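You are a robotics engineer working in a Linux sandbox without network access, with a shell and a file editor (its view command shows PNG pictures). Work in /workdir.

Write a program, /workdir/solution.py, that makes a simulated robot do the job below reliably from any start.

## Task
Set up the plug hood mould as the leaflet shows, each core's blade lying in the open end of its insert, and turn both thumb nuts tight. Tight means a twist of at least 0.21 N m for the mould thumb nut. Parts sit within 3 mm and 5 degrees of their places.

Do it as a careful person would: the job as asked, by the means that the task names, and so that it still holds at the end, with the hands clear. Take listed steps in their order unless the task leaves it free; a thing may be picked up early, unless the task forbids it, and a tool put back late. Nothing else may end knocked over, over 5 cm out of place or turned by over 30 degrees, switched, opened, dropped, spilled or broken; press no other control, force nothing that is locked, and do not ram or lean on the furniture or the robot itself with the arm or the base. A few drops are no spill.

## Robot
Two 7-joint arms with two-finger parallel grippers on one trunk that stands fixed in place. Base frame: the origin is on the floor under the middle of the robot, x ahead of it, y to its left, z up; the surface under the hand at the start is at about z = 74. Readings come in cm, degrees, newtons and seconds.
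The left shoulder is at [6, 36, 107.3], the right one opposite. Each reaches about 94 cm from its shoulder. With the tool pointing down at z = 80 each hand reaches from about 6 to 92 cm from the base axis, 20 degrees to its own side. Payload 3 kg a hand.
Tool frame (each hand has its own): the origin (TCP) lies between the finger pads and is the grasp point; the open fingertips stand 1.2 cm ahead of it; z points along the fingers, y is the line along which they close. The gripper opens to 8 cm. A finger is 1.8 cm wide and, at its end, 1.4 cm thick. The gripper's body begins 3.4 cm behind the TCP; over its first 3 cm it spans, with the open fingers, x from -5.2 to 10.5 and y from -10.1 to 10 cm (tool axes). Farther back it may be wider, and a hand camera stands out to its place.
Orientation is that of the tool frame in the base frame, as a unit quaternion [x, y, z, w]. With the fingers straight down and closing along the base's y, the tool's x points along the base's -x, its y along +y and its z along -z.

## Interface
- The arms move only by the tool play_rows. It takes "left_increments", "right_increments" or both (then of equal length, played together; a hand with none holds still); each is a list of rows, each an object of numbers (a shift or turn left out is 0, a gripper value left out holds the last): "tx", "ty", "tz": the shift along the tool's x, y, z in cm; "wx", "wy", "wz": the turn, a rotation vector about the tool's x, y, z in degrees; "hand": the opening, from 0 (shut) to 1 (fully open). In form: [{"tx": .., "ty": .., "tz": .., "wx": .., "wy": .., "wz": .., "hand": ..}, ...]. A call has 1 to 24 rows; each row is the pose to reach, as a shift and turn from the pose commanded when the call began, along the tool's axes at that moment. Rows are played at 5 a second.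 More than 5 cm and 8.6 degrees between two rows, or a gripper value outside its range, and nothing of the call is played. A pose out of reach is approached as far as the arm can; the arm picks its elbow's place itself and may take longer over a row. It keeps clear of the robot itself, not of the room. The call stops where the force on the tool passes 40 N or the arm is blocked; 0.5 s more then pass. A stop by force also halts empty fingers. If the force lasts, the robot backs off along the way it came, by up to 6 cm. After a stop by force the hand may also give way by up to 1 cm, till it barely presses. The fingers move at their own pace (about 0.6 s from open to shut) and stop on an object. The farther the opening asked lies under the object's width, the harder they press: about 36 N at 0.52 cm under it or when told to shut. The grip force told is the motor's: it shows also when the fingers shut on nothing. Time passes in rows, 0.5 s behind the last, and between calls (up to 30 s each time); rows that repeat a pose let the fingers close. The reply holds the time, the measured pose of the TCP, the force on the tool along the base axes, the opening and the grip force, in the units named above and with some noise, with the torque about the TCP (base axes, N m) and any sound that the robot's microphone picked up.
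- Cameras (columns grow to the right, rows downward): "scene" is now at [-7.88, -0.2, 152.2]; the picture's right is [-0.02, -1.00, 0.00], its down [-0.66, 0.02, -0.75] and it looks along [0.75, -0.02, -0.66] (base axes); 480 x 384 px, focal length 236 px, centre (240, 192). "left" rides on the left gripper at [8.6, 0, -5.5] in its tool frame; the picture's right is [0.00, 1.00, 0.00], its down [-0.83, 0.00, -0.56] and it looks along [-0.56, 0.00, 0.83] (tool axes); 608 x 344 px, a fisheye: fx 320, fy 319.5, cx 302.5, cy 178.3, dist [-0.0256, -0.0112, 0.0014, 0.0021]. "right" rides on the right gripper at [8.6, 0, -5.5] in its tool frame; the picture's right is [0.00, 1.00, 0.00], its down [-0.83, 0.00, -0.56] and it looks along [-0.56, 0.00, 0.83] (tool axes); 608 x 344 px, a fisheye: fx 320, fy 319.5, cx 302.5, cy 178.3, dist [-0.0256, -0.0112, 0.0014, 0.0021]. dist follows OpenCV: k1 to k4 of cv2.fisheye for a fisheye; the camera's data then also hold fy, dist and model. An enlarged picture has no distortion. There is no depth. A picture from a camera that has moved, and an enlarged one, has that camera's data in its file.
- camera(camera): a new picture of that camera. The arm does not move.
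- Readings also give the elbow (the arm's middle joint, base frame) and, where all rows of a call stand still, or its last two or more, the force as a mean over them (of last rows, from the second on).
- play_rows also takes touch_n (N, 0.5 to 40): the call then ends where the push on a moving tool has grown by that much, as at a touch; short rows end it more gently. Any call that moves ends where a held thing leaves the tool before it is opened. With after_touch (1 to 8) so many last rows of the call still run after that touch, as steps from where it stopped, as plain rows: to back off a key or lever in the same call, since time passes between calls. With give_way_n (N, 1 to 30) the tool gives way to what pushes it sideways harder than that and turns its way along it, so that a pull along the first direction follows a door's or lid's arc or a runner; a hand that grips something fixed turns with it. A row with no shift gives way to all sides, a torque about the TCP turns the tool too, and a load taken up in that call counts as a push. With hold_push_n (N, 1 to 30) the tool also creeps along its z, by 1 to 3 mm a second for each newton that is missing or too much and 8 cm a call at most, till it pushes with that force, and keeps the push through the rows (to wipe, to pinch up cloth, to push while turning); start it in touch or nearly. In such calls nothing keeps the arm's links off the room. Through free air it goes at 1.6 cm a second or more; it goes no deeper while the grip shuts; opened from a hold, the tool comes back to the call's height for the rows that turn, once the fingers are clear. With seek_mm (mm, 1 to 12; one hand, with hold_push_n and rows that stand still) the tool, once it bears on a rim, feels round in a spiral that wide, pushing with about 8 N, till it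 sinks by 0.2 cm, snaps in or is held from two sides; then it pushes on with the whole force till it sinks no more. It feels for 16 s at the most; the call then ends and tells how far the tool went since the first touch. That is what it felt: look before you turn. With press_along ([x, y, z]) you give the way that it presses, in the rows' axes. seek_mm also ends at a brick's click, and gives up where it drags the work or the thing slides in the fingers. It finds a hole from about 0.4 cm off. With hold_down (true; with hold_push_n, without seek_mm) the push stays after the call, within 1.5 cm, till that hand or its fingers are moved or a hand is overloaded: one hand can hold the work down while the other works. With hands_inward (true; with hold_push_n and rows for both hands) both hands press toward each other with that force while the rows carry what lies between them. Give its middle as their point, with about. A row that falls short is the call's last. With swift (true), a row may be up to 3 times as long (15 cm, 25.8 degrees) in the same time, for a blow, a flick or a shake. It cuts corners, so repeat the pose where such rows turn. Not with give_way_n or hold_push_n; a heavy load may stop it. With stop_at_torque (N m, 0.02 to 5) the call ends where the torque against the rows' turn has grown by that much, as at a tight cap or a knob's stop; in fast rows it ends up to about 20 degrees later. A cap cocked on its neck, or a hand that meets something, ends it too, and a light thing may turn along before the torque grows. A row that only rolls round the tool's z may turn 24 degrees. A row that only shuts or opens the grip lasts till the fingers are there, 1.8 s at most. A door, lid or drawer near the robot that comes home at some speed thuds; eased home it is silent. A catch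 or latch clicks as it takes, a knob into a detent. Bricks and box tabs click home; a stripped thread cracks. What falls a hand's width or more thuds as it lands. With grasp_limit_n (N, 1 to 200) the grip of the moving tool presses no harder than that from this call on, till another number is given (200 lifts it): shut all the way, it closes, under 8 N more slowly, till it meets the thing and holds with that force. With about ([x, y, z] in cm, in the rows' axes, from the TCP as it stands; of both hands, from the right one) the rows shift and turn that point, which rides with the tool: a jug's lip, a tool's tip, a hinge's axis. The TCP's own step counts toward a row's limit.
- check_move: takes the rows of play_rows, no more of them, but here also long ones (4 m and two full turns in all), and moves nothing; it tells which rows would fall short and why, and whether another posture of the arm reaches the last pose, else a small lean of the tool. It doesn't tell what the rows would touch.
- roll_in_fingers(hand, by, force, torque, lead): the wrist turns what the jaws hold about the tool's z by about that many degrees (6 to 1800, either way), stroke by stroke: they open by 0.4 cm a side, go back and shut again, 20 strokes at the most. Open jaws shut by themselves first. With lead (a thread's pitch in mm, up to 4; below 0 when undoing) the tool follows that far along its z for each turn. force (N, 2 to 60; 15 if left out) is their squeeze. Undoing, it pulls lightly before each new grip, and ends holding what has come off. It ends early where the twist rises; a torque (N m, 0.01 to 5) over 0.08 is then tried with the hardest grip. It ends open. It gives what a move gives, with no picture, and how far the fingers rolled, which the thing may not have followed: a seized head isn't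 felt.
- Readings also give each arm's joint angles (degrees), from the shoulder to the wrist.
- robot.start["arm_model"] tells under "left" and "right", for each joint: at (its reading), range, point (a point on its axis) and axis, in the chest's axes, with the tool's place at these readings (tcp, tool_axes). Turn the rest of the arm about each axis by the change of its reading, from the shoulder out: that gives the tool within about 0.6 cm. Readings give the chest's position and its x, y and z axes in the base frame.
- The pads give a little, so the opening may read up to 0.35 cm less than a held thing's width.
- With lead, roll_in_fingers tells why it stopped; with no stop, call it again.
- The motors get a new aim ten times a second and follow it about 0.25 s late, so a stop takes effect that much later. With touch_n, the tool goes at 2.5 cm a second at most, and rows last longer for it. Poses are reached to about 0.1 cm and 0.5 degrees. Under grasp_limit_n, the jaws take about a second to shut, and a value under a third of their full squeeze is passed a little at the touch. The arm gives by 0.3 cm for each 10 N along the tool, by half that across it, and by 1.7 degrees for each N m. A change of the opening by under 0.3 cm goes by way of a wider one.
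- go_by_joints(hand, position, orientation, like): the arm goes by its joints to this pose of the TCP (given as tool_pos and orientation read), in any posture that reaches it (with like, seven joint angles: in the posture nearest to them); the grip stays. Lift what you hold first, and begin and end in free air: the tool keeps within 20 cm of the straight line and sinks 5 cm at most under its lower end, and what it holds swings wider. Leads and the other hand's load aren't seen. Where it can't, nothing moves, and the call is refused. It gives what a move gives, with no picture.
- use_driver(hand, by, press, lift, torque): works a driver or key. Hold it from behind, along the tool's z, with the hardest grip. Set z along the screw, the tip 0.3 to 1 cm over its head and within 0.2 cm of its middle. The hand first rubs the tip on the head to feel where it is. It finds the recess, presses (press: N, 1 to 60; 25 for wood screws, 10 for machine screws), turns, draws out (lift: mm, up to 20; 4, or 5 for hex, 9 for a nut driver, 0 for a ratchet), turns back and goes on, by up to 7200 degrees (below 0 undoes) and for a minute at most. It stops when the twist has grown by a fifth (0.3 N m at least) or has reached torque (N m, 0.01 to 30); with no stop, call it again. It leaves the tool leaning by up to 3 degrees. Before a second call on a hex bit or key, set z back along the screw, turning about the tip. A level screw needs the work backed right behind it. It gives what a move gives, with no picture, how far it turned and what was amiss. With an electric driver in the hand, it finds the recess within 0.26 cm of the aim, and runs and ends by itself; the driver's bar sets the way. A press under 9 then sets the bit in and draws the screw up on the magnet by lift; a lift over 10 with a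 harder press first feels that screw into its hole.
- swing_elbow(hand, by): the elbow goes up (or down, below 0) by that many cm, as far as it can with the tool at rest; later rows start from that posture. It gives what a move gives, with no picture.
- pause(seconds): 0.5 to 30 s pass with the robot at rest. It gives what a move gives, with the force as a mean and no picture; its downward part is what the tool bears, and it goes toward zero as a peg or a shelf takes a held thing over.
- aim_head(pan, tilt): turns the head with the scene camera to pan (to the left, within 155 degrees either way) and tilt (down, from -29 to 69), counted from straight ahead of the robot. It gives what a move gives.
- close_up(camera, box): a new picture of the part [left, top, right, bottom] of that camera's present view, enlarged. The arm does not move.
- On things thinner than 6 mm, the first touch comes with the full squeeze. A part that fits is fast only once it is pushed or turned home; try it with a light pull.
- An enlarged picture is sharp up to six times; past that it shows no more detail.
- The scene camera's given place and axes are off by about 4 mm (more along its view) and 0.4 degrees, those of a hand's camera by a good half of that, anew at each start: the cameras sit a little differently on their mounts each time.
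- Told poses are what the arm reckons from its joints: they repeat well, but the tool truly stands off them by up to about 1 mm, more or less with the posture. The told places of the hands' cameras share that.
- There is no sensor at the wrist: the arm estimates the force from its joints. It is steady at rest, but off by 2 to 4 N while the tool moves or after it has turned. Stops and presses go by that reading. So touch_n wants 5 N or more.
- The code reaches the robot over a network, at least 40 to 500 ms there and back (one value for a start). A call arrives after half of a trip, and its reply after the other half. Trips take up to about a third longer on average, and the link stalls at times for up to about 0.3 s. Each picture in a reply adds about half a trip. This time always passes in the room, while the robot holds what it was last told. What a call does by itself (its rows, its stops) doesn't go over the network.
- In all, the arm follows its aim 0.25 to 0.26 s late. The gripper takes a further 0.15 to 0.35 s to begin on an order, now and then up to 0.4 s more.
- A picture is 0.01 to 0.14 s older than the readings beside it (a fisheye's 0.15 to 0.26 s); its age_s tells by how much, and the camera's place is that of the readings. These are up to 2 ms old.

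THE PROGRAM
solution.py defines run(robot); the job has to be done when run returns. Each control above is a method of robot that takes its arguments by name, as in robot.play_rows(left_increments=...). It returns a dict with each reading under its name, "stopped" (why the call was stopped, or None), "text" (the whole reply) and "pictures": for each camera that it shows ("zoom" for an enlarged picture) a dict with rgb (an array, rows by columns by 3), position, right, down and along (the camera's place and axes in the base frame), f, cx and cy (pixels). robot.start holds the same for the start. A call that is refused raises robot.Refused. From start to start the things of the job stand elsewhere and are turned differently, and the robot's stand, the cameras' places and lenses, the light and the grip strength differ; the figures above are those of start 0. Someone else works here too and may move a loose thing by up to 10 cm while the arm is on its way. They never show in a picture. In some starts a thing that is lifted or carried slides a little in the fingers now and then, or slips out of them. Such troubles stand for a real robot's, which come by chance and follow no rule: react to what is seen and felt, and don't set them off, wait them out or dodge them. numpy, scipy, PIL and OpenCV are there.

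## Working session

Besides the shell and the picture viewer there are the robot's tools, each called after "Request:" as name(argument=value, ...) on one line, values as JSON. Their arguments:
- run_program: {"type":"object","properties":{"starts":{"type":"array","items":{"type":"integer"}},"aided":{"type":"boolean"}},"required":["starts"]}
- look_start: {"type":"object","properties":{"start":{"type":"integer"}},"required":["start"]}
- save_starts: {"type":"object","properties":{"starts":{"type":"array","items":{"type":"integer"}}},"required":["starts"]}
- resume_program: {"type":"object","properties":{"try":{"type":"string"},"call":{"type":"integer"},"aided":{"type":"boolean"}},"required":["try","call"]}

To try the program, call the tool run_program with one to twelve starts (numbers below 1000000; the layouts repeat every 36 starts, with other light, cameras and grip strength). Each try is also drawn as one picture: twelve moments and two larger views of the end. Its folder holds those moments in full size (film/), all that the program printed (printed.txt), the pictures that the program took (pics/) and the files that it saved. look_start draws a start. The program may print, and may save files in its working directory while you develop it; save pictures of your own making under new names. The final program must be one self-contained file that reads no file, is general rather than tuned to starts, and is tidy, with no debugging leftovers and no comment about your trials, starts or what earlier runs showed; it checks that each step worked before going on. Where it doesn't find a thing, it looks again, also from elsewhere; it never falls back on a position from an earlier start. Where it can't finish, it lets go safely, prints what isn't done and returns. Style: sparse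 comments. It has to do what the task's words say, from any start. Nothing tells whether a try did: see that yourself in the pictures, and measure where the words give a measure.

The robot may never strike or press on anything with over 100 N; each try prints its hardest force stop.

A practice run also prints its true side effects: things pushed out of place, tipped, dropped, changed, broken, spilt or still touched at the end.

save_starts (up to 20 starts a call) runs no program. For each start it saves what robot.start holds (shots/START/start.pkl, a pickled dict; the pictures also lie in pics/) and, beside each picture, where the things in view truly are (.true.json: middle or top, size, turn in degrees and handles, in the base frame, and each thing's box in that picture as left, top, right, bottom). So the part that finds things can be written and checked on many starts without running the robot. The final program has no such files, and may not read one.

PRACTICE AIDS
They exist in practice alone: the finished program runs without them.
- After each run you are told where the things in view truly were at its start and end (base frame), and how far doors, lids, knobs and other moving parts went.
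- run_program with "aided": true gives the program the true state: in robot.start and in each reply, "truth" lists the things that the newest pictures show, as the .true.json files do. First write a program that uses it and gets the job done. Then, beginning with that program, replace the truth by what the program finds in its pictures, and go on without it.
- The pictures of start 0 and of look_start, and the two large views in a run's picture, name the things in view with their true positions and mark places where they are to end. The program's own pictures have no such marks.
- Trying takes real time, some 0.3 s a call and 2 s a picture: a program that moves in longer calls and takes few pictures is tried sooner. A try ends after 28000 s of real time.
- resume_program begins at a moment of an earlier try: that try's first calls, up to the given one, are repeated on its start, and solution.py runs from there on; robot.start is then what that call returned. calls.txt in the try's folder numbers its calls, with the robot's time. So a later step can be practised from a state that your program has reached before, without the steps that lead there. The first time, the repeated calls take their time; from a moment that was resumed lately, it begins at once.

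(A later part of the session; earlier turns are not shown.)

Request:
run_program(starts=[169,179,180,181,182,183,184,185,186,187,188,189], aided=true)

```text
start 169: the program ran to its end; ended at 1188 s after 515 calls; force stops 0; side effects: none; picture: runs/023_start169/film.png
truly, at the start (base frame, cm): brass cavity insert middle [54.2, 10.5, 75.0], turned -165.0 degrees; wide core pin middle [59.7, -21.2, 75.6], turned -9.0 degrees; copper cavity insert middle [62.6, 26.3, 75.0], turned -99.0 degrees; slim core pin middle [50.4, -13.2, 75.6], turned 97.0 degrees; copper cavity insert middle [47.9, 3.8, 75.0], turned -105.0 degrees; slim core pin middle [49.2, -32.1, 75.6], turned -146.0 degrees; brass cavity insert middle [63.5, 17.8, 75.0], turned 39.0 degrees; wide core pin middle [42.9, -16.7, 75.6], turned -18.0 degrees; guide pin middle [72.6, 17.3, 76.1], turned -179.0 degrees; guide pin middle [66.8, 19.5, 74.6], turned 112.0 degrees; mould top plate middle [74.5, -2.6, 74.8], turned -96.0 degrees; sprue bush middle [69.1, -20.9, 75.2], turned -79.0 degrees; mould thumb nut middle [83.1, 5.2, 74.8], turned -176.0 degrees; mould thumb nut middle [86.7, -27.2, 74.8], turned 32.0 degrees; nylon spacer middle [60.0, -33.9, 78.3], turned -90.0 degrees; return spring middle [66.0, -33.9, 79.0], turned -90.0 degrees
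truly, at the end (base frame, cm): brass cavity insert middle [64.2, -6.4, 76.4], turned -90.0 degrees; wide core pin middle [62.2, 4.4, 77.0], turned -90.0 degrees; copper cavity insert middle [64.2, -2.8, 76.4], turned -90.0 degrees; slim core pin middle [62.1, -2.8, 77.0], turned -90.0 degrees; copper cavity insert middle [64.3, 0.8, 76.4], turned -90.0 degrees; slim core pin middle [62.2, 0.8, 77.0], turned -90.0 degrees; brass cavity insert middle [64.3, 4.4, 76.4], turned -90.0 degrees; wide core pin middle [62.2, -6.4, 77.0], turned -90.0 degrees; guide pin middle [64.2, -9.2, 77.5], turned 91.0 degrees; guide pin middle [64.3, 7.2, 77.5], turned 81.0 degrees; mould top plate middle [64.2, -1.1, 78.2], turned -90.0 degrees; sprue bush middle [64.1, -1.0, 79.2], turned -80.0 degrees; mould thumb nut middle [64.3, -11.8, 79.8], turned -176.0 degrees; mould thumb nut middle [64.3, 9.8, 79.8], turned 36.0 degrees; nylon spacer middle [60.0, -39.5, 78.3], turned -90.0 degrees; nylon spacer middle [60.0, -33.9, 78.3], turned -90.0 degrees
#193 guide pin: the guide pin is not where it was seen
#206 guide pin: the guide pin is not where it was seen
#215 guide pin: no guide pin is within reach
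#279 top plate: the bolster is not where it was seen
#305 top plate: the bolster is not where it was seen
#515 The mould is set up and both thumb nuts are tight.
#515 END calls 515 cpu 121 real 1401

start 179: the program ran to its end; ended at 1292 s after 467 calls; force stops 0; side effects: none; picture: runs/023_start179/film.png
truly, at the start (base frame, cm): brass cavity insert middle [49.7, 4.8, 75.0], turned -80.0 degrees; wide core pin middle [59.9, -8.6, 75.6], turned 29.0 degrees; copper cavity insert middle [69.9, 15.9, 75.0], turned -117.0 degrees; slim core pin middle [59.8, -26.5, 75.6], turned 102.0 degrees; copper cavity insert middle [51.9, -2.6, 75.0], turned -79.0 degrees; slim core pin middle [69.8, -23.1, 75.6], turned 70.0 degrees; brass cavity insert middle [72.5, 10.3, 75.0], turned -94.0 degrees; wide core pin middle [93.5, -33.5, 75.6], turned 95.0 degrees; guide pin middle [54.4, -10.3, 76.1], turned 180.0 degrees; guide pin middle [60.0, 17.4, 76.1], turned -102.0 degrees; mould top plate middle [83.2, -4.5, 74.8], turned 95.0 degrees; sprue bush middle [84.0, -33.4, 75.2], turned -4.0 degrees; mould thumb nut middle [80.4, 25.6, 74.8], turned -77.0 degrees; mould thumb nut middle [58.7, 4.4, 74.8], turned -96.0 degrees; nylon spacer middle [65.0, -38.9, 78.3], turned -90.0 degrees; return spring middle [71.0, -38.9, 79.0], turned -90.0 degrees
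truly, at the end (base frame, cm): brass cavity insert middle [69.3, -11.4, 76.4], turned -90.0 degrees; wide core pin middle [67.1, -11.3, 77.0], turned -90.0 degrees; copper cavity insert middle [69.2, -4.1, 76.4], turned -90.0 degrees; slim core pin middle [67.1, -4.1, 77.0], turned -90.0 degrees; copper cavity insert middle [69.2, -7.7, 76.4], turned -89.0 degrees; slim core pin middle [67.1, -7.8, 77.0], turned -90.0 degrees; brass cavity insert middle [69.2, -0.5, 76.4], turned -89.0 degrees; wide core pin middle [67.1, -0.6, 77.0], turned -90.0 degrees; guide pin middle [69.2, 2.3, 77.5], turned -91.0 degrees; guide pin middle [69.3, -14.1, 77.5], turned 18.0 degrees; mould top plate middle [69.2, -5.9, 78.2], turned 90.0 degrees; sprue bush middle [69.2, -5.9, 79.2], turned 27.0 degrees; mould thumb nut middle [69.2, 4.8, 79.8], turned -151.0 degrees; mould thumb nut middle [69.2, -16.8, 79.8], turned -122.0 degrees; nylon spacer middle [65.0, -44.5, 78.3], turned -90.0 degrees; nylon spacer middle [65.0, -38.9, 78.3], turned -90.0 degrees
#115 wide core: a pose is out of reach
#123 wide core: a pose is out of reach
#131 wide core: a pose is out of reach
#139 wide core: a pose is out of reach
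#147 wide core: a pose is out of reach
#267 top plate: no top plate is within reach
#280 top plate: no top plate is within reach
#314 top plate: stopped in row 8 (right hand): the held thing left the tool; the commanded pose
#467 The mould is set up and both thumb nuts are tight.
#467 END calls 467 cpu 586 real 1916

start 180: the program ran to its end; ended at 1491 s after 612 calls; force stops 0; side effects: none; picture: runs/023_start180/film.png
truly, at the start (base frame, cm): brass cavity insert middle [52.1, 13.1, 75.0], turned 157.0 degrees; wide core pin middle [58.8, -2.1, 75.6], turned 3.0 degrees; copper cavity insert middle [57.6, 7.9, 75.0], turned -95.0 degrees; slim core pin middle [54.9, -3.2, 75.6], turned 177.0 degrees; copper cavity insert middle [50.4, 5.0, 75.0], turned -80.0 degrees; slim core pin middle [55.3, -19.5, 75.6], turned -109.0 degrees; brass cavity insert middle [68.3, 19.3, 75.0], turned -88.0 degrees; wide core pin middle [86.9, -12.5, 75.6], turned -19.0 degrees; guide pin middle [93.6, 23.4, 76.1], turned -84.0 degrees; mould top plate middle [77.5, -3.6, 74.8], turned -88.0 degrees; sprue bush middle [54.7, -9.5, 75.2], turned -174.0 degrees; mould thumb nut middle [85.0, 31.2, 74.8], turned -171.0 degrees; mould thumb nut middle [62.3, -20.6, 74.8], turned -65.0 degrees; nylon spacer middle [65.0, -33.9, 78.3], turned -90.0 degrees; mould bolster middle [68.0, -1.0, 77.6], turned -90.0 degrees; return spring middle [71.0, -33.9, 79.0], turned -90.0 degrees
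truly, at the end (base frame, cm): brass cavity insert middle [69.3, -6.4, 76.4], turned -90.0 degrees; wide core pin middle [67.2, -6.4, 77.0], turned -90.0 degrees; copper cavity insert middle [69.3, 0.8, 76.4], turned -89.0 degrees; slim core pin middle [67.1, 0.9, 77.0], turned -90.0 degrees; copper cavity insert middle [69.3, -2.8, 76.4], turned -90.0 degrees; slim core pin middle [67.2, -2.8, 77.0], turned -90.0 degrees; brass cavity insert middle [69.3, 4.4, 76.4], turned -90.0 degrees; wide core pin middle [67.2, 4.4, 77.0], turned -90.0 degrees; guide pin middle [69.3, 7.3, 77.5], turned 21.0 degrees; mould top plate middle [69.4, -0.9, 78.2], turned -90.0 degrees; sprue bush middle [69.4, -0.9, 79.2], turned -174.0 degrees; mould thumb nut middle [69.2, 9.8, 79.8], turned 158.0 degrees; mould thumb nut middle [69.3, -11.8, 79.8], turned -39.0 degrees; nylon spacer middle [65.0, -39.5, 78.3], turned -90.0 degrees; nylon spacer middle [65.0, -33.9, 78.3], turned -90.0 degrees; new press base middle [67.0, -59.5, 85.5], turned -90.0 degrees
#184 guide pin: the guide pin is not where it was seen
#193 guide pin: no guide pin is within reach
#199 guide pin: no guide pin is within reach
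#248 guide pin: the guide pin is not where it was seen
#257 guide pin: no guide pin is within reach
#315 guide pin: no guide pin is within reach
#323 guide pin: no guide pin is within reach
#346 guide pin: no guide pin is within reach
#407 guide pin: no guide pin is in sight
#475 thumb nut: the thumb nut is not in the fingers
#548 thumb nut: stopped in row 11 (left hand): the held thing left the tool; the commanded pose
#612 The mould is set up and both thumb nuts are tight.
#612 END calls 612 cpu 196 real 1653

start 181: the program ran to its end; ended at 953 s after 408 calls; force stops 0; side effects: none; picture: runs/023_start181/film.png
truly, at the start (base frame, cm): brass cavity insert middle [58.0, 25.6, 75.0], turned -99.0 degrees; wide core pin middle [83.2, -26.6, 75.6], turned 70.0 degrees; copper cavity insert middle [65.5, 21.9, 75.0], turned -88.0 degrees; slim core pin middle [47.0, -14.9, 75.6], turned 169.0 degrees; copper cavity insert middle [54.7, 14.6, 75.0], turned -94.0 degrees; slim core pin middle [49.9, 3.4, 75.6], turned 19.0 degrees; brass cavity insert middle [67.1, 16.8, 75.0], turned -72.0 degrees; wide core pin middle [83.4, -14.0, 75.6], turned 25.0 degrees; guide pin middle [50.3, -2.5, 76.1], turned 77.0 degrees; guide pin middle [70.6, 3.0, 76.1], turned -107.0 degrees; mould top plate middle [76.3, -1.4, 74.8], turned -91.0 degrees; sprue bush middle [66.3, -18.8, 75.2], turned 164.0 degrees; mould thumb nut middle [84.2, 9.5, 74.8], turned -110.0 degrees; mould thumb nut middle [84.2, -0.2, 74.8], turned -165.0 degrees; guide rod middle [72.5, -33.9, 84.2], turned -90.0 degrees; nylon spacer middle [60.0, -33.9, 78.3], turned -90.0 degrees
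truly, at the end (base frame, cm): brass cavity insert middle [64.3, 4.4, 76.4], turned -89.0 degrees; wide core pin middle [62.2, 4.4, 77.0], turned -90.0 degrees; copper cavity insert middle [64.3, -2.8, 76.4], turned -90.0 degrees; slim core pin middle [62.1, 0.8, 77.0], turned -89.0 degrees; copper cavity insert middle [64.3, 0.8, 76.4], turned -89.0 degrees; slim core pin middle [62.2, -2.7, 77.0], turned -90.0 degrees; brass cavity insert middle [64.3, -6.3, 76.4], turned -90.0 degrees; wide core pin middle [62.2, -6.4, 77.0], turned -90.0 degrees; guide pin middle [64.3, 7.2, 77.5], turned 167.0 degrees; guide pin middle [64.3, -9.2, 77.5], turned 164.0 degrees; mould top plate middle [64.2, -1.0, 78.2], turned -90.0 degrees; sprue bush middle [64.2, -1.1, 79.2], turned 163.0 degrees; mould thumb nut middle [64.3, -11.8, 79.8], turned -149.0 degrees; mould thumb nut middle [64.3, 9.8, 79.8], turned -96.0 degrees; nylon spacer middle [60.0, -39.5, 78.3], turned -90.0 degrees; nylon spacer middle [60.0, -33.9, 78.3], turned -90.0 degrees
#38 brass insert: stopped in row 7 (left hand): the held thing left the tool; the commanded po
#408 The mould is set up and both thumb nuts are tight.
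#408 END calls 408 cpu 92 real 1186

start 182: the program ran to its end; ended at 908 s after 420 calls; force stops 0; side effects: none; picture: runs/023_start182/film.png
truly, at the start (base frame, cm): brass cavity insert middle [69.2, 14.6, 75.0], turned -75.0 degrees; wide core pin middle [49.3, 2.6, 75.6], turned 159.0 degrees; copper cavity insert middle [62.0, 16.7, 75.0], turned -85.0 degrees; slim core pin middle [83.1, -22.7, 75.6], turned -35.0 degrees; copper cavity insert middle [55.5, 5.2, 75.0], turned -88.0 degrees; slim core pin middle [46.6, -13.5, 75.6], turned -127.0 degrees; brass cavity insert middle [68.5, 6.9, 75.0], turned -72.0 degrees; wide core pin middle [47.2, -24.1, 75.6], turned -169.0 degrees; guide pin middle [79.3, 15.4, 76.1], turned 105.0 degrees; guide pin middle [81.8, -7.7, 76.1], turned 152.0 degrees; mould top plate middle [74.3, -10.5, 74.8], turned -99.0 degrees; sprue bush middle [67.8, -27.7, 75.2], turned 67.0 degrees; mould thumb nut middle [84.0, -2.1, 74.8], turned 73.0 degrees; mould thumb nut middle [51.5, -31.7, 74.8], turned 149.0 degrees; nylon spacer middle [60.0, -43.9, 78.3], turned -90.0 degrees; return spring middle [66.0, -43.9, 79.0], turned -90.0 degrees
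truly, at the end (base frame, cm): brass cavity insert middle [64.3, -16.4, 76.4], turned -90.0 degrees; wide core pin middle [62.2, -5.6, 77.0], turned -90.0 degrees; copper cavity insert middle [64.3, -12.7, 76.4], turned -90.0 degrees; slim core pin middle [62.2, -9.1, 77.0], turned -90.0 degrees; copper cavity insert middle [64.3, -9.1, 76.4], turned -90.0 degrees; slim core pin middle [62.2, -12.8, 77.0], turned -90.0 degrees; brass cavity insert middle [64.3, -5.6, 76.4], turned -90.0 degrees; wide core pin middle [62.2, -16.4, 77.0], turned -90.0 degrees; guide pin middle [64.3, -19.2, 77.5], turned 12.0 degrees; guide pin middle [64.3, -2.8, 77.5], turned -133.0 degrees; mould top plate middle [64.4, -11.0, 78.2], turned -90.0 degrees; sprue bush middle [64.3, -11.1, 79.2], turned 67.0 degrees; mould thumb nut middle [64.3, -0.2, 79.8], turned -32.0 degrees; mould thumb nut middle [64.3, -21.8, 79.8], turned 118.0 degrees; nylon spacer middle [60.0, -49.5, 78.3], turned -90.0 degrees; nylon spacer middle [60.0, -43.9, 78.3], turned -90.0 degrees
#39 brass insert: stopped in row 17 (left hand): the held thing left the tool; the commanded p
#88 copper insert: stopped in row 4 (right hand): the held thing left the tool; the commanded 
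#167 slim core: the slim core is not in the fingers
#224 guide pin: the guide pin is not in the fingers
#420 The mould is set up and both thumb nuts are tight.
#420 END calls 420 cpu 118 real 1115

start 183: the program ran to its end; ended at 952 s after 398 calls; force stops 0; side effects: none; picture: runs/023_start183/film.png
truly, at the start (base frame, cm): brass cavity insert middle [61.2, 22.0, 75.0], turned -53.0 degrees; wide core pin middle [55.6, 7.2, 75.6], turned -129.0 degrees; copper cavity insert middle [74.9, 26.0, 75.0], turned -94.0 degrees; slim core pin middle [52.4, -0.9, 75.6], turned -12.0 degrees; copper cavity insert middle [57.8, 16.5, 75.0], turned -80.0 degrees; slim core pin middle [57.8, -10.9, 75.6], turned -42.0 degrees; brass cavity insert middle [71.0, 19.1, 75.0], turned 83.0 degrees; wide core pin middle [47.4, -8.1, 75.6], turned 108.0 degrees; guide pin middle [75.2, 14.7, 76.1], turned -51.0 degrees; guide pin middle [75.4, 5.5, 76.1], turned -9.0 degrees; mould top plate middle [81.1, 0.3, 74.8], turned -94.0 degrees; sprue bush middle [70.4, -21.9, 75.2], turned -101.0 degrees; mould thumb nut middle [76.3, -23.3, 74.8], turned -134.0 degrees; nylon spacer middle [65.0, -33.9, 78.3], turned -90.0 degrees; return spring middle [71.0, -33.9, 79.0], turned -90.0 degrees; nylon spacer middle [65.0, -39.5, 78.3], turned -90.0 degrees
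truly, at the end (base frame, cm): brass cavity insert middle [69.3, -6.4, 76.4], turned -91.0 degrees; wide core pin middle [67.1, -6.4, 77.0], turned -90.0 degrees; copper cavity insert middle [69.3, -2.8, 76.4], turned -90.0 degrees; slim core pin middle [67.1, 0.8, 77.0], turned -90.0 degrees; copper cavity insert middle [69.3, 0.8, 76.4], turned -90.0 degrees; slim core pin middle [67.2, -2.8, 77.0], turned -90.0 degrees; brass cavity insert middle [69.3, 4.4, 76.4], turned -90.0 degrees; wide core pin middle [67.2, 4.4, 77.0], turned -90.0 degrees; guide pin middle [69.3, 7.2, 77.5], turned -82.0 degrees; guide pin middle [69.3, -9.2, 77.5], turned 81.0 degrees; mould top plate middle [69.4, -1.0, 78.2], turned -90.0 degrees; sprue bush middle [69.4, -1.1, 79.2], turned -104.0 degrees; mould thumb nut middle [69.3, 9.8, 79.8], turned 118.0 degrees; mould thumb nut middle [69.3, -11.8, 79.8], turned -160.0 degrees; nylon spacer middle [65.0, -39.5, 78.3], turned -90.0 degrees; nylon spacer middle [65.0, -33.9, 78.3], turned -90.0 degrees
#55 brass insert: stopped in row 7 (left hand): the held thing left the tool; the commanded po
#68 brass insert: the brass insert is not where it was seen
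#398 The mould is set up and both thumb nuts are tight.
#398 END calls 398 cpu 138 real 1160

start 184: the program ran to its end; ended at 812 s after 356 calls; force stops 1, the hardest at 40 N; side effects: none; picture: runs/023_start184/film.png
truly, at the start (base frame, cm): brass cavity insert middle [47.8, 22.4, 75.0], turned -98.0 degrees; wide core pin middle [47.7, -6.2, 75.6], turned -83.0 degrees; copper cavity insert middle [61.4, 26.5, 75.0], turned -97.0 degrees; slim core pin middle [60.7, -18.1, 75.6], turned 93.0 degrees; copper cavity insert middle [47.4, 9.6, 75.0], turned -60.0 degrees; slim core pin middle [72.1, -17.1, 75.6], turned -179.0 degrees; brass cavity insert middle [63.8, 19.9, 75.0], turned -66.0 degrees; wide core pin middle [52.5, -13.3, 75.6], turned 105.0 degrees; guide pin middle [74.2, 31.0, 76.1], turned 103.0 degrees; guide pin middle [55.1, 15.7, 76.1], turned 27.0 degrees; mould top plate middle [72.8, 1.4, 74.8], turned -86.0 degrees; sprue bush middle [42.9, -12.0, 75.2], turned -156.0 degrees; mould thumb nut middle [78.9, 7.5, 74.8], turned -3.0 degrees; mould thumb nut middle [81.5, 2.2, 74.8], turned 111.0 degrees; nylon spacer middle [60.0, -33.9, 78.3], turned -90.0 degrees; guide rod middle [72.5, -33.9, 84.2], turned -90.0 degrees
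truly, at the end (base frame, cm): brass cavity insert middle [64.1, -6.3, 76.4], turned -90.0 degrees; wide core pin middle [62.0, -6.4, 77.0], turned -90.0 degrees; copper cavity insert middle [64.1, -2.7, 76.4], turned -89.0 degrees; slim core pin middle [62.1, 0.8, 77.0], turned -90.0 degrees; copper cavity insert middle [64.2, 0.9, 76.4], turned -90.0 degrees; slim core pin middle [62.1, -2.8, 77.0], turned -90.0 degrees; brass cavity insert middle [64.1, 4.5, 76.4], turned -90.0 degrees; wide core pin middle [62.0, 4.5, 77.0], turned -90.0 degrees; guide pin middle [64.2, -9.1, 77.5], turned 13.0 degrees; guide pin middle [64.1, 7.2, 77.5], turned 122.0 degrees; mould top plate middle [64.2, -0.9, 78.2], turned -90.0 degrees; sprue bush middle [64.2, -1.0, 79.2], turned -156.0 degrees; mould thumb nut middle [64.2, -11.8, 79.8], turned -54.0 degrees; mould thumb nut middle [64.1, 9.8, 79.8], turned 97.0 degrees; nylon spacer middle [60.0, -39.5, 78.3], turned -90.0 degrees; nylon spacer middle [60.0, -33.9, 78.3], turned -90.0 degrees
#356 The mould is set up and both thumb nuts are tight.
#356 END calls 356 cpu 51 real 952

start 185: the program ran to its end; ended at 884 s after 399 calls; force stops 0; side effects: none; picture: runs/023_start185/film.png
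truly, at the start (base frame, cm): brass cavity insert middle [49.8, 7.5, 75.0], turned -110.0 degrees; wide core pin middle [51.5, -20.9, 75.6], turned -8.0 degrees; copper cavity insert middle [64.5, 15.3, 75.0], turned -67.0 degrees; slim core pin middle [45.2, -9.4, 75.6], turned 159.0 degrees; copper cavity insert middle [49.7, -1.2, 75.0], turned -88.0 degrees; slim core pin middle [55.5, -28.7, 75.6], turned -161.0 degrees; brass cavity insert middle [60.8, 6.9, 75.0], turned -85.0 degrees; wide core pin middle [35.0, -21.0, 75.6], turned 123.0 degrees; guide pin middle [50.2, 3.1, 76.1], turned -41.0 degrees; guide pin middle [65.4, 6.2, 76.1], turned -47.0 degrees; mould top plate middle [76.1, -10.7, 74.8], turned -94.0 degrees; sprue bush middle [47.5, -28.1, 75.2], turned -124.0 degrees; mould thumb nut middle [84.3, -3.5, 74.8], turned -1.0 degrees; mould thumb nut middle [52.4, -10.7, 74.8], turned -165.0 degrees; guide rod middle [72.5, -43.9, 84.2], turned -90.0 degrees; nylon spacer middle [60.0, -43.9, 78.3], turned -90.0 degrees
truly, at the end (base frame, cm): brass cavity insert middle [64.3, -16.4, 76.4], turned -90.0 degrees; wide core pin middle [62.2, -5.6, 77.0], turned -90.0 degrees; copper cavity insert middle [64.3, -9.2, 76.4], turned -90.0 degrees; slim core pin middle [62.2, -12.8, 77.0], turned -90.0 degrees; copper cavity insert middle [64.3, -12.8, 76.4], turned -90.0 degrees; slim core pin middle [62.2, -9.2, 77.0], turned -90.0 degrees; brass cavity insert middle [64.3, -5.6, 76.4], turned -90.0 degrees; wide core pin middle [62.1, -16.4, 77.0], turned -90.0 degrees; guide pin middle [64.3, -19.2, 77.5], turned 155.0 degrees; guide pin middle [64.3, -2.8, 77.5], turned 14.0 degrees; mould top plate middle [64.3, -11.0, 78.2], turned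 -90.0 degrees; sprue bush middle [64.3, -11.1, 79.2], turned -124.0 degrees; mould thumb nut middle [64.3, -0.2, 79.8], turned -98.0 degrees; mould thumb nut middle [64.3, -21.8, 79.8], turned -160.0 degrees; nylon spacer middle [60.0, -49.5, 78.3], turned -90.0 degrees; nylon spacer middle [60.0, -43.9, 78.3], turned -90.0 degrees
#129 wide core: stopped in row 12 (right hand): the held thing left the tool; the commanded pos
#399 The mould is set up and both thumb nuts are tight.
#399 END calls 399 cpu 74 real 1070

start 186: the program ran to its end; ended at 1146 s after 495 calls; force stops 0; side effects: none; picture: runs/023_start186/film.png
truly, at the start (base frame, cm): brass cavity insert middle [58.0, 21.3, 75.0], turned -147.0 degrees; wide core pin middle [52.5, -30.9, 75.6], turned -75.0 degrees; copper cavity insert middle [67.1, 17.7, 75.0], turned 23.0 degrees; slim core pin middle [53.4, -25.8, 75.6], turned -80.0 degrees; copper cavity insert middle [47.7, -0.4, 75.0], turned -156.0 degrees; slim core pin middle [38.9, -30.9, 75.6], turned 161.0 degrees; brass cavity insert middle [66.6, 10.8, 75.0], turned 176.0 degrees; wide core pin middle [62.8, -30.2, 75.6], turned 29.0 degrees; guide pin middle [68.7, 5.3, 76.1], turned 8.0 degrees; guide pin middle [61.7, 4.7, 76.1], turned 160.0 degrees; mould top plate middle [73.5, -13.3, 74.8], turned -88.0 degrees; sprue bush middle [74.1, -37.9, 75.4], turned 179.0 degrees; mould thumb nut middle [82.1, -11.4, 74.8], turned 174.0 degrees; mould thumb nut middle [81.4, -0.5, 74.8], turned 127.0 degrees; nylon spacer middle [60.0, -43.9, 78.3], turned -90.0 degrees; guide rod middle [72.5, -43.9, 84.2], turned -90.0 degrees
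truly, at the end (base frame, cm): brass cavity insert middle [64.3, -16.4, 76.4], turned -90.0 degrees; wide core pin middle [62.2, -16.4, 77.0], turned -90.0 degrees; copper cavity insert middle [64.3, -9.2, 76.4], turned -91.0 degrees; slim core pin middle [62.2, -12.8, 77.0], turned -90.0 degrees; copper cavity insert middle [64.3, -12.8, 76.4], turned -90.0 degrees; slim core pin middle [62.2, -9.2, 77.0], turned -90.0 degrees; brass cavity insert middle [64.3, -5.6, 76.4], turned -90.0 degrees; wide core pin middle [62.2, -5.6, 77.0], turned -90.0 degrees; guide pin middle [64.3, -19.2, 77.5], turned -64.0 degrees; guide pin middle [64.3, -2.8, 77.5], turned 129.0 degrees; mould top plate middle [64.4, -10.9, 78.2], turned -90.0 degrees; sprue bush middle [64.4, -10.9, 79.2], turned -165.0 degrees; mould thumb nut middle [64.3, -21.8, 79.8], turned 177.0 degrees; mould thumb nut middle [64.3, -0.2, 79.8], turned 38.0 degrees; nylon spacer middle [60.0, -49.5, 78.3], turned -90.0 degrees; nylon spacer middle [60.0, -43.9, 78.3], turned -90.0 degrees
#100 copper insert: stopped in row 4 (left hand): the held thing left the tool; the commanded p
#495 The mould is set up and both thumb nuts are tight.
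#495 END calls 495 cpu 75 real 1338

start 187: the program ran to its end; ended at 823 s after 393 calls; force stops 0; side effects: none; picture: runs/023_start187/film.png
truly, at the start (base frame, cm): brass cavity insert middle [56.9, 19.6, 75.0], turned -114.0 degrees; wide core pin middle [54.7, -29.8, 75.6], turned -115.0 degrees; copper cavity insert middle [64.6, 15.3, 75.0], turned -109.0 degrees; slim core pin middle [86.6, -31.1, 75.6], turned 65.0 degrees; copper cavity insert middle [50.4, 6.6, 75.0], turned -86.0 degrees; slim core pin middle [67.9, -32.0, 75.6], turned 40.0 degrees; brass cavity insert middle [53.9, 11.5, 75.0], turned -86.0 degrees; wide core pin middle [48.7, -14.0, 75.6], turned -43.0 degrees; guide pin middle [79.9, -18.8, 76.1], turned -39.0 degrees; guide pin middle [80.6, -12.2, 76.1], turned -20.0 degrees; mould top plate middle [72.7, -7.6, 74.8], turned -93.0 degrees; sprue bush middle [83.3, -25.5, 75.2], turned -122.0 degrees; mould thumb nut middle [80.8, -3.5, 74.8], turned 176.0 degrees; mould thumb nut middle [63.8, -24.1, 74.8], turned -175.0 degrees; nylon spacer middle [60.0, -38.9, 78.3], turned -90.0 degrees; return spring middle [66.0, -38.9, 79.0], turned -90.0 degrees
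truly, at the end (base frame, cm): brass cavity insert middle [64.3, -11.3, 76.4], turned -90.0 degrees; wide core pin middle [62.1, -0.6, 77.0], turned -90.0 degrees; copper cavity insert middle [64.3, -4.1, 76.4], turned -90.0 degrees; slim core pin middle [62.1, -4.2, 77.0], turned -90.0 degrees; copper cavity insert middle [64.3, -7.7, 76.4], turned -90.0 degrees; slim core pin middle [62.1, -7.8, 77.0], turned -90.0 degrees; brass cavity insert middle [64.3, -0.6, 76.4], turned -90.0 degrees; wide core pin middle [62.1, -11.4, 77.0], turned -90.0 degrees; guide pin middle [64.3, -14.1, 77.5], turned -114.0 degrees; guide pin middle [64.3, 2.2, 77.5], turned 70.0 degrees; mould top plate middle [64.2, -6.0, 78.2], turned -90.0 degrees; sprue bush middle [64.2, -6.0, 79.2], turned -108.0 degrees; mould thumb nut middle [64.2, 4.8, 79.8], turned 153.0 degrees; mould thumb nut middle [64.3, -16.8, 79.8], turned 158.0 degrees; nylon spacer middle [60.0, -44.5, 78.3], turned -90.0 degrees; nylon spacer middle [60.0, -38.9, 78.3], turned -90.0 degrees
#226 sprue bush: the sprue bush is not in the fingers
#324 thumb nut: stopped in row 4 (right hand): the held thing left the tool; the commanded pose
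#393 The mould is set up and both thumb nuts are tight.
#393 END calls 393 cpu 75 real 1001

start 188: the program ran to its end; ended at 1578 s after 642 calls; force stops 0; side effects: none; picture: runs/023_start188/film.png
truly, at the start (base frame, cm): brass cavity insert middle [52.3, 14.3, 75.0], turned -90.0 degrees; wide core pin middle [51.5, -9.8, 75.6], turned -37.0 degrees; copper cavity insert middle [74.1, 19.1, 75.0], turned -83.0 degrees; slim core pin middle [50.7, -0.4, 75.6], turned 70.0 degrees; copper cavity insert middle [61.1, 11.9, 75.0], turned 70.0 degrees; slim core pin middle [53.1, -20.6, 75.6], turned -65.0 degrees; brass cavity insert middle [70.6, 11.4, 75.0], turned 42.0 degrees; wide core pin middle [59.1, -12.6, 75.6], turned -3.0 degrees; guide pin middle [64.2, -22.8, 76.1], turned -115.0 degrees; guide pin middle [86.1, 6.4, 76.1], turned 16.0 degrees; mould top plate middle [80.0, -6.0, 74.8], turned -90.0 degrees; sprue bush middle [76.2, -28.7, 75.2], turned -23.0 degrees; mould thumb nut middle [85.4, 22.1, 74.8], turned 91.0 degrees; mould thumb nut middle [87.8, -8.3, 74.8], turned -161.0 degrees; nylon spacer middle [65.0, -38.9, 78.3], turned -90.0 degrees; guide rod middle [77.5, -38.9, 84.2], turned -90.0 degrees
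truly, at the end (base frame, cm): brass cavity insert middle [69.1, -11.4, 76.4], turned -91.0 degrees; wide core pin middle [67.0, -11.4, 77.0], turned -91.0 degrees; copper cavity insert middle [69.2, -4.2, 76.4], turned -90.0 degrees; slim core pin middle [67.1, -4.2, 77.0], turned -91.0 degrees; copper cavity insert middle [69.2, -7.8, 76.4], turned -91.0 degrees; slim core pin middle [67.1, -7.8, 77.0], turned -91.0 degrees; brass cavity insert middle [69.3, -0.6, 76.4], turned -91.0 degrees; wide core pin middle [67.1, -0.6, 77.0], turned -91.0 degrees; guide pin middle [69.1, -14.2, 77.5], turned 170.0 degrees; guide pin middle [69.3, 2.2, 77.5], turned 121.0 degrees; mould top plate middle [69.2, -6.0, 78.2], turned -91.0 degrees; sprue bush middle [69.1, -6.0, 79.2], turned -19.0 degrees; mould thumb nut middle [69.1, -16.8, 79.8], turned 112.0 degrees; mould thumb nut middle [69.3, 4.8, 79.8], turned 102.0 degrees; nylon spacer middle [65.0, -44.5, 78.3], turned -90.0 degrees; nylon spacer middle [65.0, -38.9, 78.3], turned -90.0 degrees
#78 copper insert: stopped in row 15 (left hand): the held thing left the tool; the commanded 
#101 copper insert: the copper insert is not in the fingers
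#243 copper insert: the copper insert does not go in
#474 sprue bush: the sprue bush is not in the fingers
#642 The mould is set up and both thumb nuts are tight.
#642 END calls 642 cpu 135 real 1744

start 189: the program ran to its end; ended at 821 s after 364 calls; force stops 0; side effects: none; picture: runs/023_start189/film.png
truly, at the start (base frame, cm): brass cavity insert middle [50.4, 18.1, 75.0], turned -84.0 degrees; wide core pin middle [59.1, -26.1, 75.6], turned -31.0 degrees; copper cavity insert middle [61.7, 21.4, 75.0], turned -97.0 degrees; slim core pin middle [67.1, -26.2, 75.6], turned -122.0 degrees; copper cavity insert middle [52.3, 9.8, 75.0], turned 93.0 degrees; slim core pin middle [82.3, 5.2, 75.6], turned -117.0 degrees; brass cavity insert middle [65.0, 9.9, 75.0], turned -89.0 degrees; wide core pin middle [74.1, -9.0, 75.6], turned 13.0 degrees; guide pin middle [72.1, -2.7, 76.1], turned 34.0 degrees; guide pin middle [75.7, 21.1, 76.1], turned 176.0 degrees; mould top plate middle [46.2, -5.2, 74.8], turned 59.0 degrees; sprue bush middle [82.9, -4.7, 75.2], turned 172.0 degrees; mould thumb nut middle [72.1, 6.1, 74.8], turned 147.0 degrees; mould thumb nut middle [77.3, -18.2, 74.8], turned -106.0 degrees; mould bolster middle [63.0, -6.0, 77.6], turned -90.0 degrees; nylon spacer middle [60.0, -38.9, 78.3], turned -90.0 degrees
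truly, at the end (base frame, cm): brass cavity insert middle [64.3, -0.6, 76.4], turned -90.0 degrees; wide core pin middle [62.2, -11.4, 77.0], turned -90.0 degrees; copper cavity insert middle [64.3, -7.8, 76.4], turned -90.0 degrees; slim core pin middle [62.2, -7.8, 77.0], turned -90.0 degrees; copper cavity insert middle [64.3, -4.1, 76.4], turned -90.0 degrees; slim core pin middle [62.2, -4.2, 77.0], turned -89.0 degrees; brass cavity insert middle [64.3, -11.4, 76.4], turned -89.0 degrees; wide core pin middle [62.2, -0.6, 77.0], turned -90.0 degrees; guide pin middle [64.3, 2.2, 77.5], turned 124.0 degrees; guide pin middle [64.3, -14.1, 77.5], turned 80.0 degrees; mould top plate middle [64.3, -6.0, 78.2], turned 90.0 degrees; sprue bush middle [64.3, -6.0, 79.2], turned 172.0 degrees; mould thumb nut middle [64.3, 4.8, 79.8], turned 127.0 degrees; mould thumb nut middle [64.3, -16.8, 79.8], turned -113.0 degrees; nylon spacer middle [60.0, -44.5, 78.3], turned -90.0 degrees; nylon spacer middle [60.0, -38.9, 78.3], turned -90.0 degrees
#75 copper insert: stopped in row 10 (left hand): the held thing left the tool; the commanded 
#364 The mould is set up and both thumb nuts are tight.
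#364 END calls 364 cpu 70 real 1040
```

```bash
cd /workdir; python3 tools/hist.py 023_start179 "wide core" 110 175 | cut -c1-190| head -24; python3 tools/hist.py 023_start179 "top plate" 260 345 | cut -c1-190| head -40
```

```text
  T110 [67.2, -11.3, 77.0] y-90 t1
  T110 [93.5, -33.5, 75.6] y95 t0
#113 plan wid[ 93.4 -33.1 75.6] h-175 t0 s0.6 e10.0 wid@5.4 -> Move(right c11.7 w1.7 hc5.5 open3.9/3.9 pick y17 l24 end y17 l19 DRAG sl16 at[ 3.9 -0.0 2.1 ]) (32.2s)
SB wid: a pose is out of reach
#123 found wid[ 93.4 -33.1 75.6] h-175 t0 s0.6 e9.8
#123 plan wid[ 93.4 -33.1 75.6] h-175 t0 s0.6 e9.8 wid@5.4 -> Move(right c11.7 w1.7 hc5.5 open3.9/3.9 pick y17 l24 end y17 l19 DRAG sl16 at[ 3.9 -0.0 2.1 ]) (33.5s)
#131 found wid[ 93.4 -33.1 75.6] h-175 t0 s0.6 e9.6
#131 plan wid[ 93.4 -33.1 75.6] h-175 t0 s0.6 e9.6 wid@5.4 -> Move(right c12.7 w1.7 hc5.5 open3.9/3.9 pick y17 l24 end y17 l19 DRAG sl16 at[ 3.9 -0.0 2.1 ]) (30.1s)
SB wid: a pose is out of reach
#139 found wid[ 93.4 -33.1 75.6] h-175 t0 s0.5 e9.4
#139 plan wid[ 93.4 -33.1 75.6] h-175 t0 s0.5 e9.4 wid@5.4 -> Move(right c13.7 w1.7 hc5.5 open3.9/3.9 pick y17 l24 end y17 l19 DRAG sl16 at[ 3.9 -0.0 2.1 ]) (34.2s)
#147 found wid[ 93.4 -33.1 75.6] h-175 t0 s0.6 e9.7
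#147 plan wid[ 93.4 -33.1 75.6] h-175 t0 s0.6 e9.7 wid@5.4 -> Move(right c14.7 w1.7 hc5.5 open3.9/3.9 pick y17 l24 end y17 l19 DRAG sl16 at[ 3.9 -0.0 2.1 ]) (39.0s)
SB wid: a pose is out of reach
#155 found wid[ 93.4 -33.1 75.6] h-175 t0 s0.6 e9.9
#155 plan wid[ 93.4 -33.1 75.6] h-175 t0 s0.6 e9.9 wid@5.4 -> Move(right c14.0 w1.7 hc7.6 open3.1/3.1 pick y-163 l32 end y-163 l24 DRAG sl-26 at[ 3.6 -0.1 2.5 ]) (38.7s)
#161 inspect right wid[ 93.4 -33.1 75.6] h-175 t0 s0.6 e9.9 -> wid[ 93.4 -33.3 75.6] h-175 t0 s0.7 e11.2 (0.6s)
#161 plan wid[ 93.4 -33.3 75.6] h-175 t0 s0.7 e11.2 wid@5.4 -> Move(right c13.5 w1.7 hc7.1 open3.9/3.9 pick y-163 l28 end y-163 l21 DRAG sl-23 at[ 3.6 -0.1 2.5 ]) (40.7s)
  T166 [93.5, -33.4, 75.7] y100 t10
  T167 [90.0, -28.8, 75.7] y100 t22
  T168 [90.1, -29.4, 75.6] y100 t0
#169 plan wid[ 89.5 -28.7 75.6] h-175 t0 s0.0 e0.0X wid@5.4 -> Move(right c4.9 w1.6 hc1.5 open3.8/2.8 pick y-175 l23 end y1 l22 SEAT sl0 at[0. 0. 3.8]) (2.9s)
#172 inspect right wid[ 89.5 -28.7 75.6] h-175 t0 s0.0 e0.0X -> wid[ 90.0 -29.3 75.6] h-170 t0 s0.8 e11.7 (0.6s)
#172 plan wid[ 90.0 -29.3 75.6] h-170 t0 s0.8 e11.7 wid@5.4 -> Move(right c5.4 w1.6 hc1.5 open3.8/2.8 pick y10 l22 end y-179 l23 SEAT sl0 at[0. 0. 3.8]) (2.6s)
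  T260 [83.2, -4.5, 74.8] y95 t0
  T265 [82.4, -6.9, 74.8] y95 t0
#267 plan top[83.2 -4.3 74.9 ] h5 t0 s0.9 e60.3X top@0.0 -> None (0.6s)
#267 plan top[82.3 -6.8 74.9 ] h5 t0 s0.0 e0.0 top@0.0 -> None (0.7s)
SB top: no top is within reach
#277 found top[82.4 -9.0 74.8] h6 t0 s0.6 e41.4X
#280 search top [67.9 -5.9 77.6] -> True (3.9s)
#280 plan top[75.4 -7.6 74.8] h-180 t180 s0.5 e6.9X top@0.0 -> None (12.5s)
#289 found top[82.8 -8.0 74.8] h-174 t180 s0.7 e36.7X
#289 plan top[82.8 -8.0 74.8] h-174 t180 s0.7 e36.7X top@0.0 -> Move(right c11.6 w4.4 hc3.0 open6.6/5.6 pick y-84 l23 end y90 l68 SHIFT sl-4 at[0. 0.4 0. ]) (2.7s)
#292 inspect right top[82.8 -8.0 74.8] h-174 t180 s0.7 e36.7X -> top[82.3 -6.9 74.8] h5 t0 s0.9 e41.9 (0.5s)
#292 plan top[82.3 -6.9 74.8] h5 t0 s0.9 e41.9 top@0.0 -> Move(right c6.8 w4.4 hc2.5 open6.6/5.6 pick y-85 l16 end y-90 l15 SHIFT sl-4 at[0. 0.4 1.6]) (0.6s)
  T298 [82.4, -7.0, 77.8] y95 t0
  T299 [50.0, -6.1, 76.2] y90 t2
  T301 [50.0, -6.1, 75.5] y90 t1
  T302 [50.1, -6.1, 74.8] y90 t1
#304 plan top[82.3 -6.9 74.8] h5 t0 s0.9 e41.9X top@0.0 -> Move(right c9.3 w4.4 hc2.4 open6.6/5.6 pick y-85 l16 end y-85 l15 DRAG sl-4 at[0. 0.4 1.6]) (18.9s)
#304 plan top[49.9 -6.1 74.8] h0 t0 s0.0 e0.0 top@0.0 -> Move(right c1.5 w4.4 hc0.1 open6.6/5.6 pick y90 l0 end y91 l0 SEAT sl0 at[0. 0. 1.3]) (0.2s)
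#307 inspect right top[49.9 -6.1 74.8] h0 t0 s0.0 e0.0 -> top[50.0 -6.0 74.8] h-0 t0 s0.9 e44.1 (0.4s)
#307 plan top[50.0 -6.0 74.8] h-0 t0 s0.9 e44.1 top@0.0 -> Move(right c1.2 w4.4 hc0.1 open6.6/5.6 pick y90 l0 end y91 l0 SEAT sl0 at[0. 0. 1.3]) (0.2s)
  T313 [50.0, -6.1, 77.8] y90 t0
  T314 [51.7, -6.1, 74.8] y89 t0
SB top: stopped in row 8 (right hand): the held thing left the tool; the commanded pose is now the measured one
#324 found top[51.7 -6.1 74.8] h-0 t0 s0.9 e70.2
#328 search top [62.2 -6. 82.0] -> True (3.6s)
#328 plan top[51.6 -6.0 74.8] h-0 t0 s0.9 e74.3 top@0.0 -> Move(right c1.3 w4.4 hc0.1 open6.6/5.6 pick y90 l0 end y91 l0 SEAT sl0 at[0. 0. 1.3]) (0.2s)
#331 inspect right top[51.6 -6.0 74.8] h-0 t0 s0.9 e74.3 -> top[51.7 -6.0 74.8] h-0 t0 s0.9 e44.1 (0.5s)
#331 plan top[51.7 -6.0 74.8] h-0 t0 s0.9 e44.1 top@0.0 -> Move(right c1.1 w4.4 hc0.1 open6.6/5.6 pick y90 l0 end y91 l0 SEAT sl0 at[0. 0. 1.3]) (0.2s)
  T337 [51.7, -6.1, 77.7] y89 t0
  T338 [69.2, -5.9, 82.7] y91 t0
  T340 [69.3, -6.0, 81.9] y90 t0
  T341 [69.3, -6.0, 79.6] y90 t0
  T342 [69.3, -6.0, 78.2] y90 t0
#345 plan spr[ 84.1 -33.2 75.2] h0 t0 s0.7 e10.7 spr@0.0 -> Move(right c1.8 w2.8 hc0.1 open5.0/4.0 pick y-75 l8 end y-45 l8 SEAT sl0 at[0. 0. 2.4]) (0.4s)
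```

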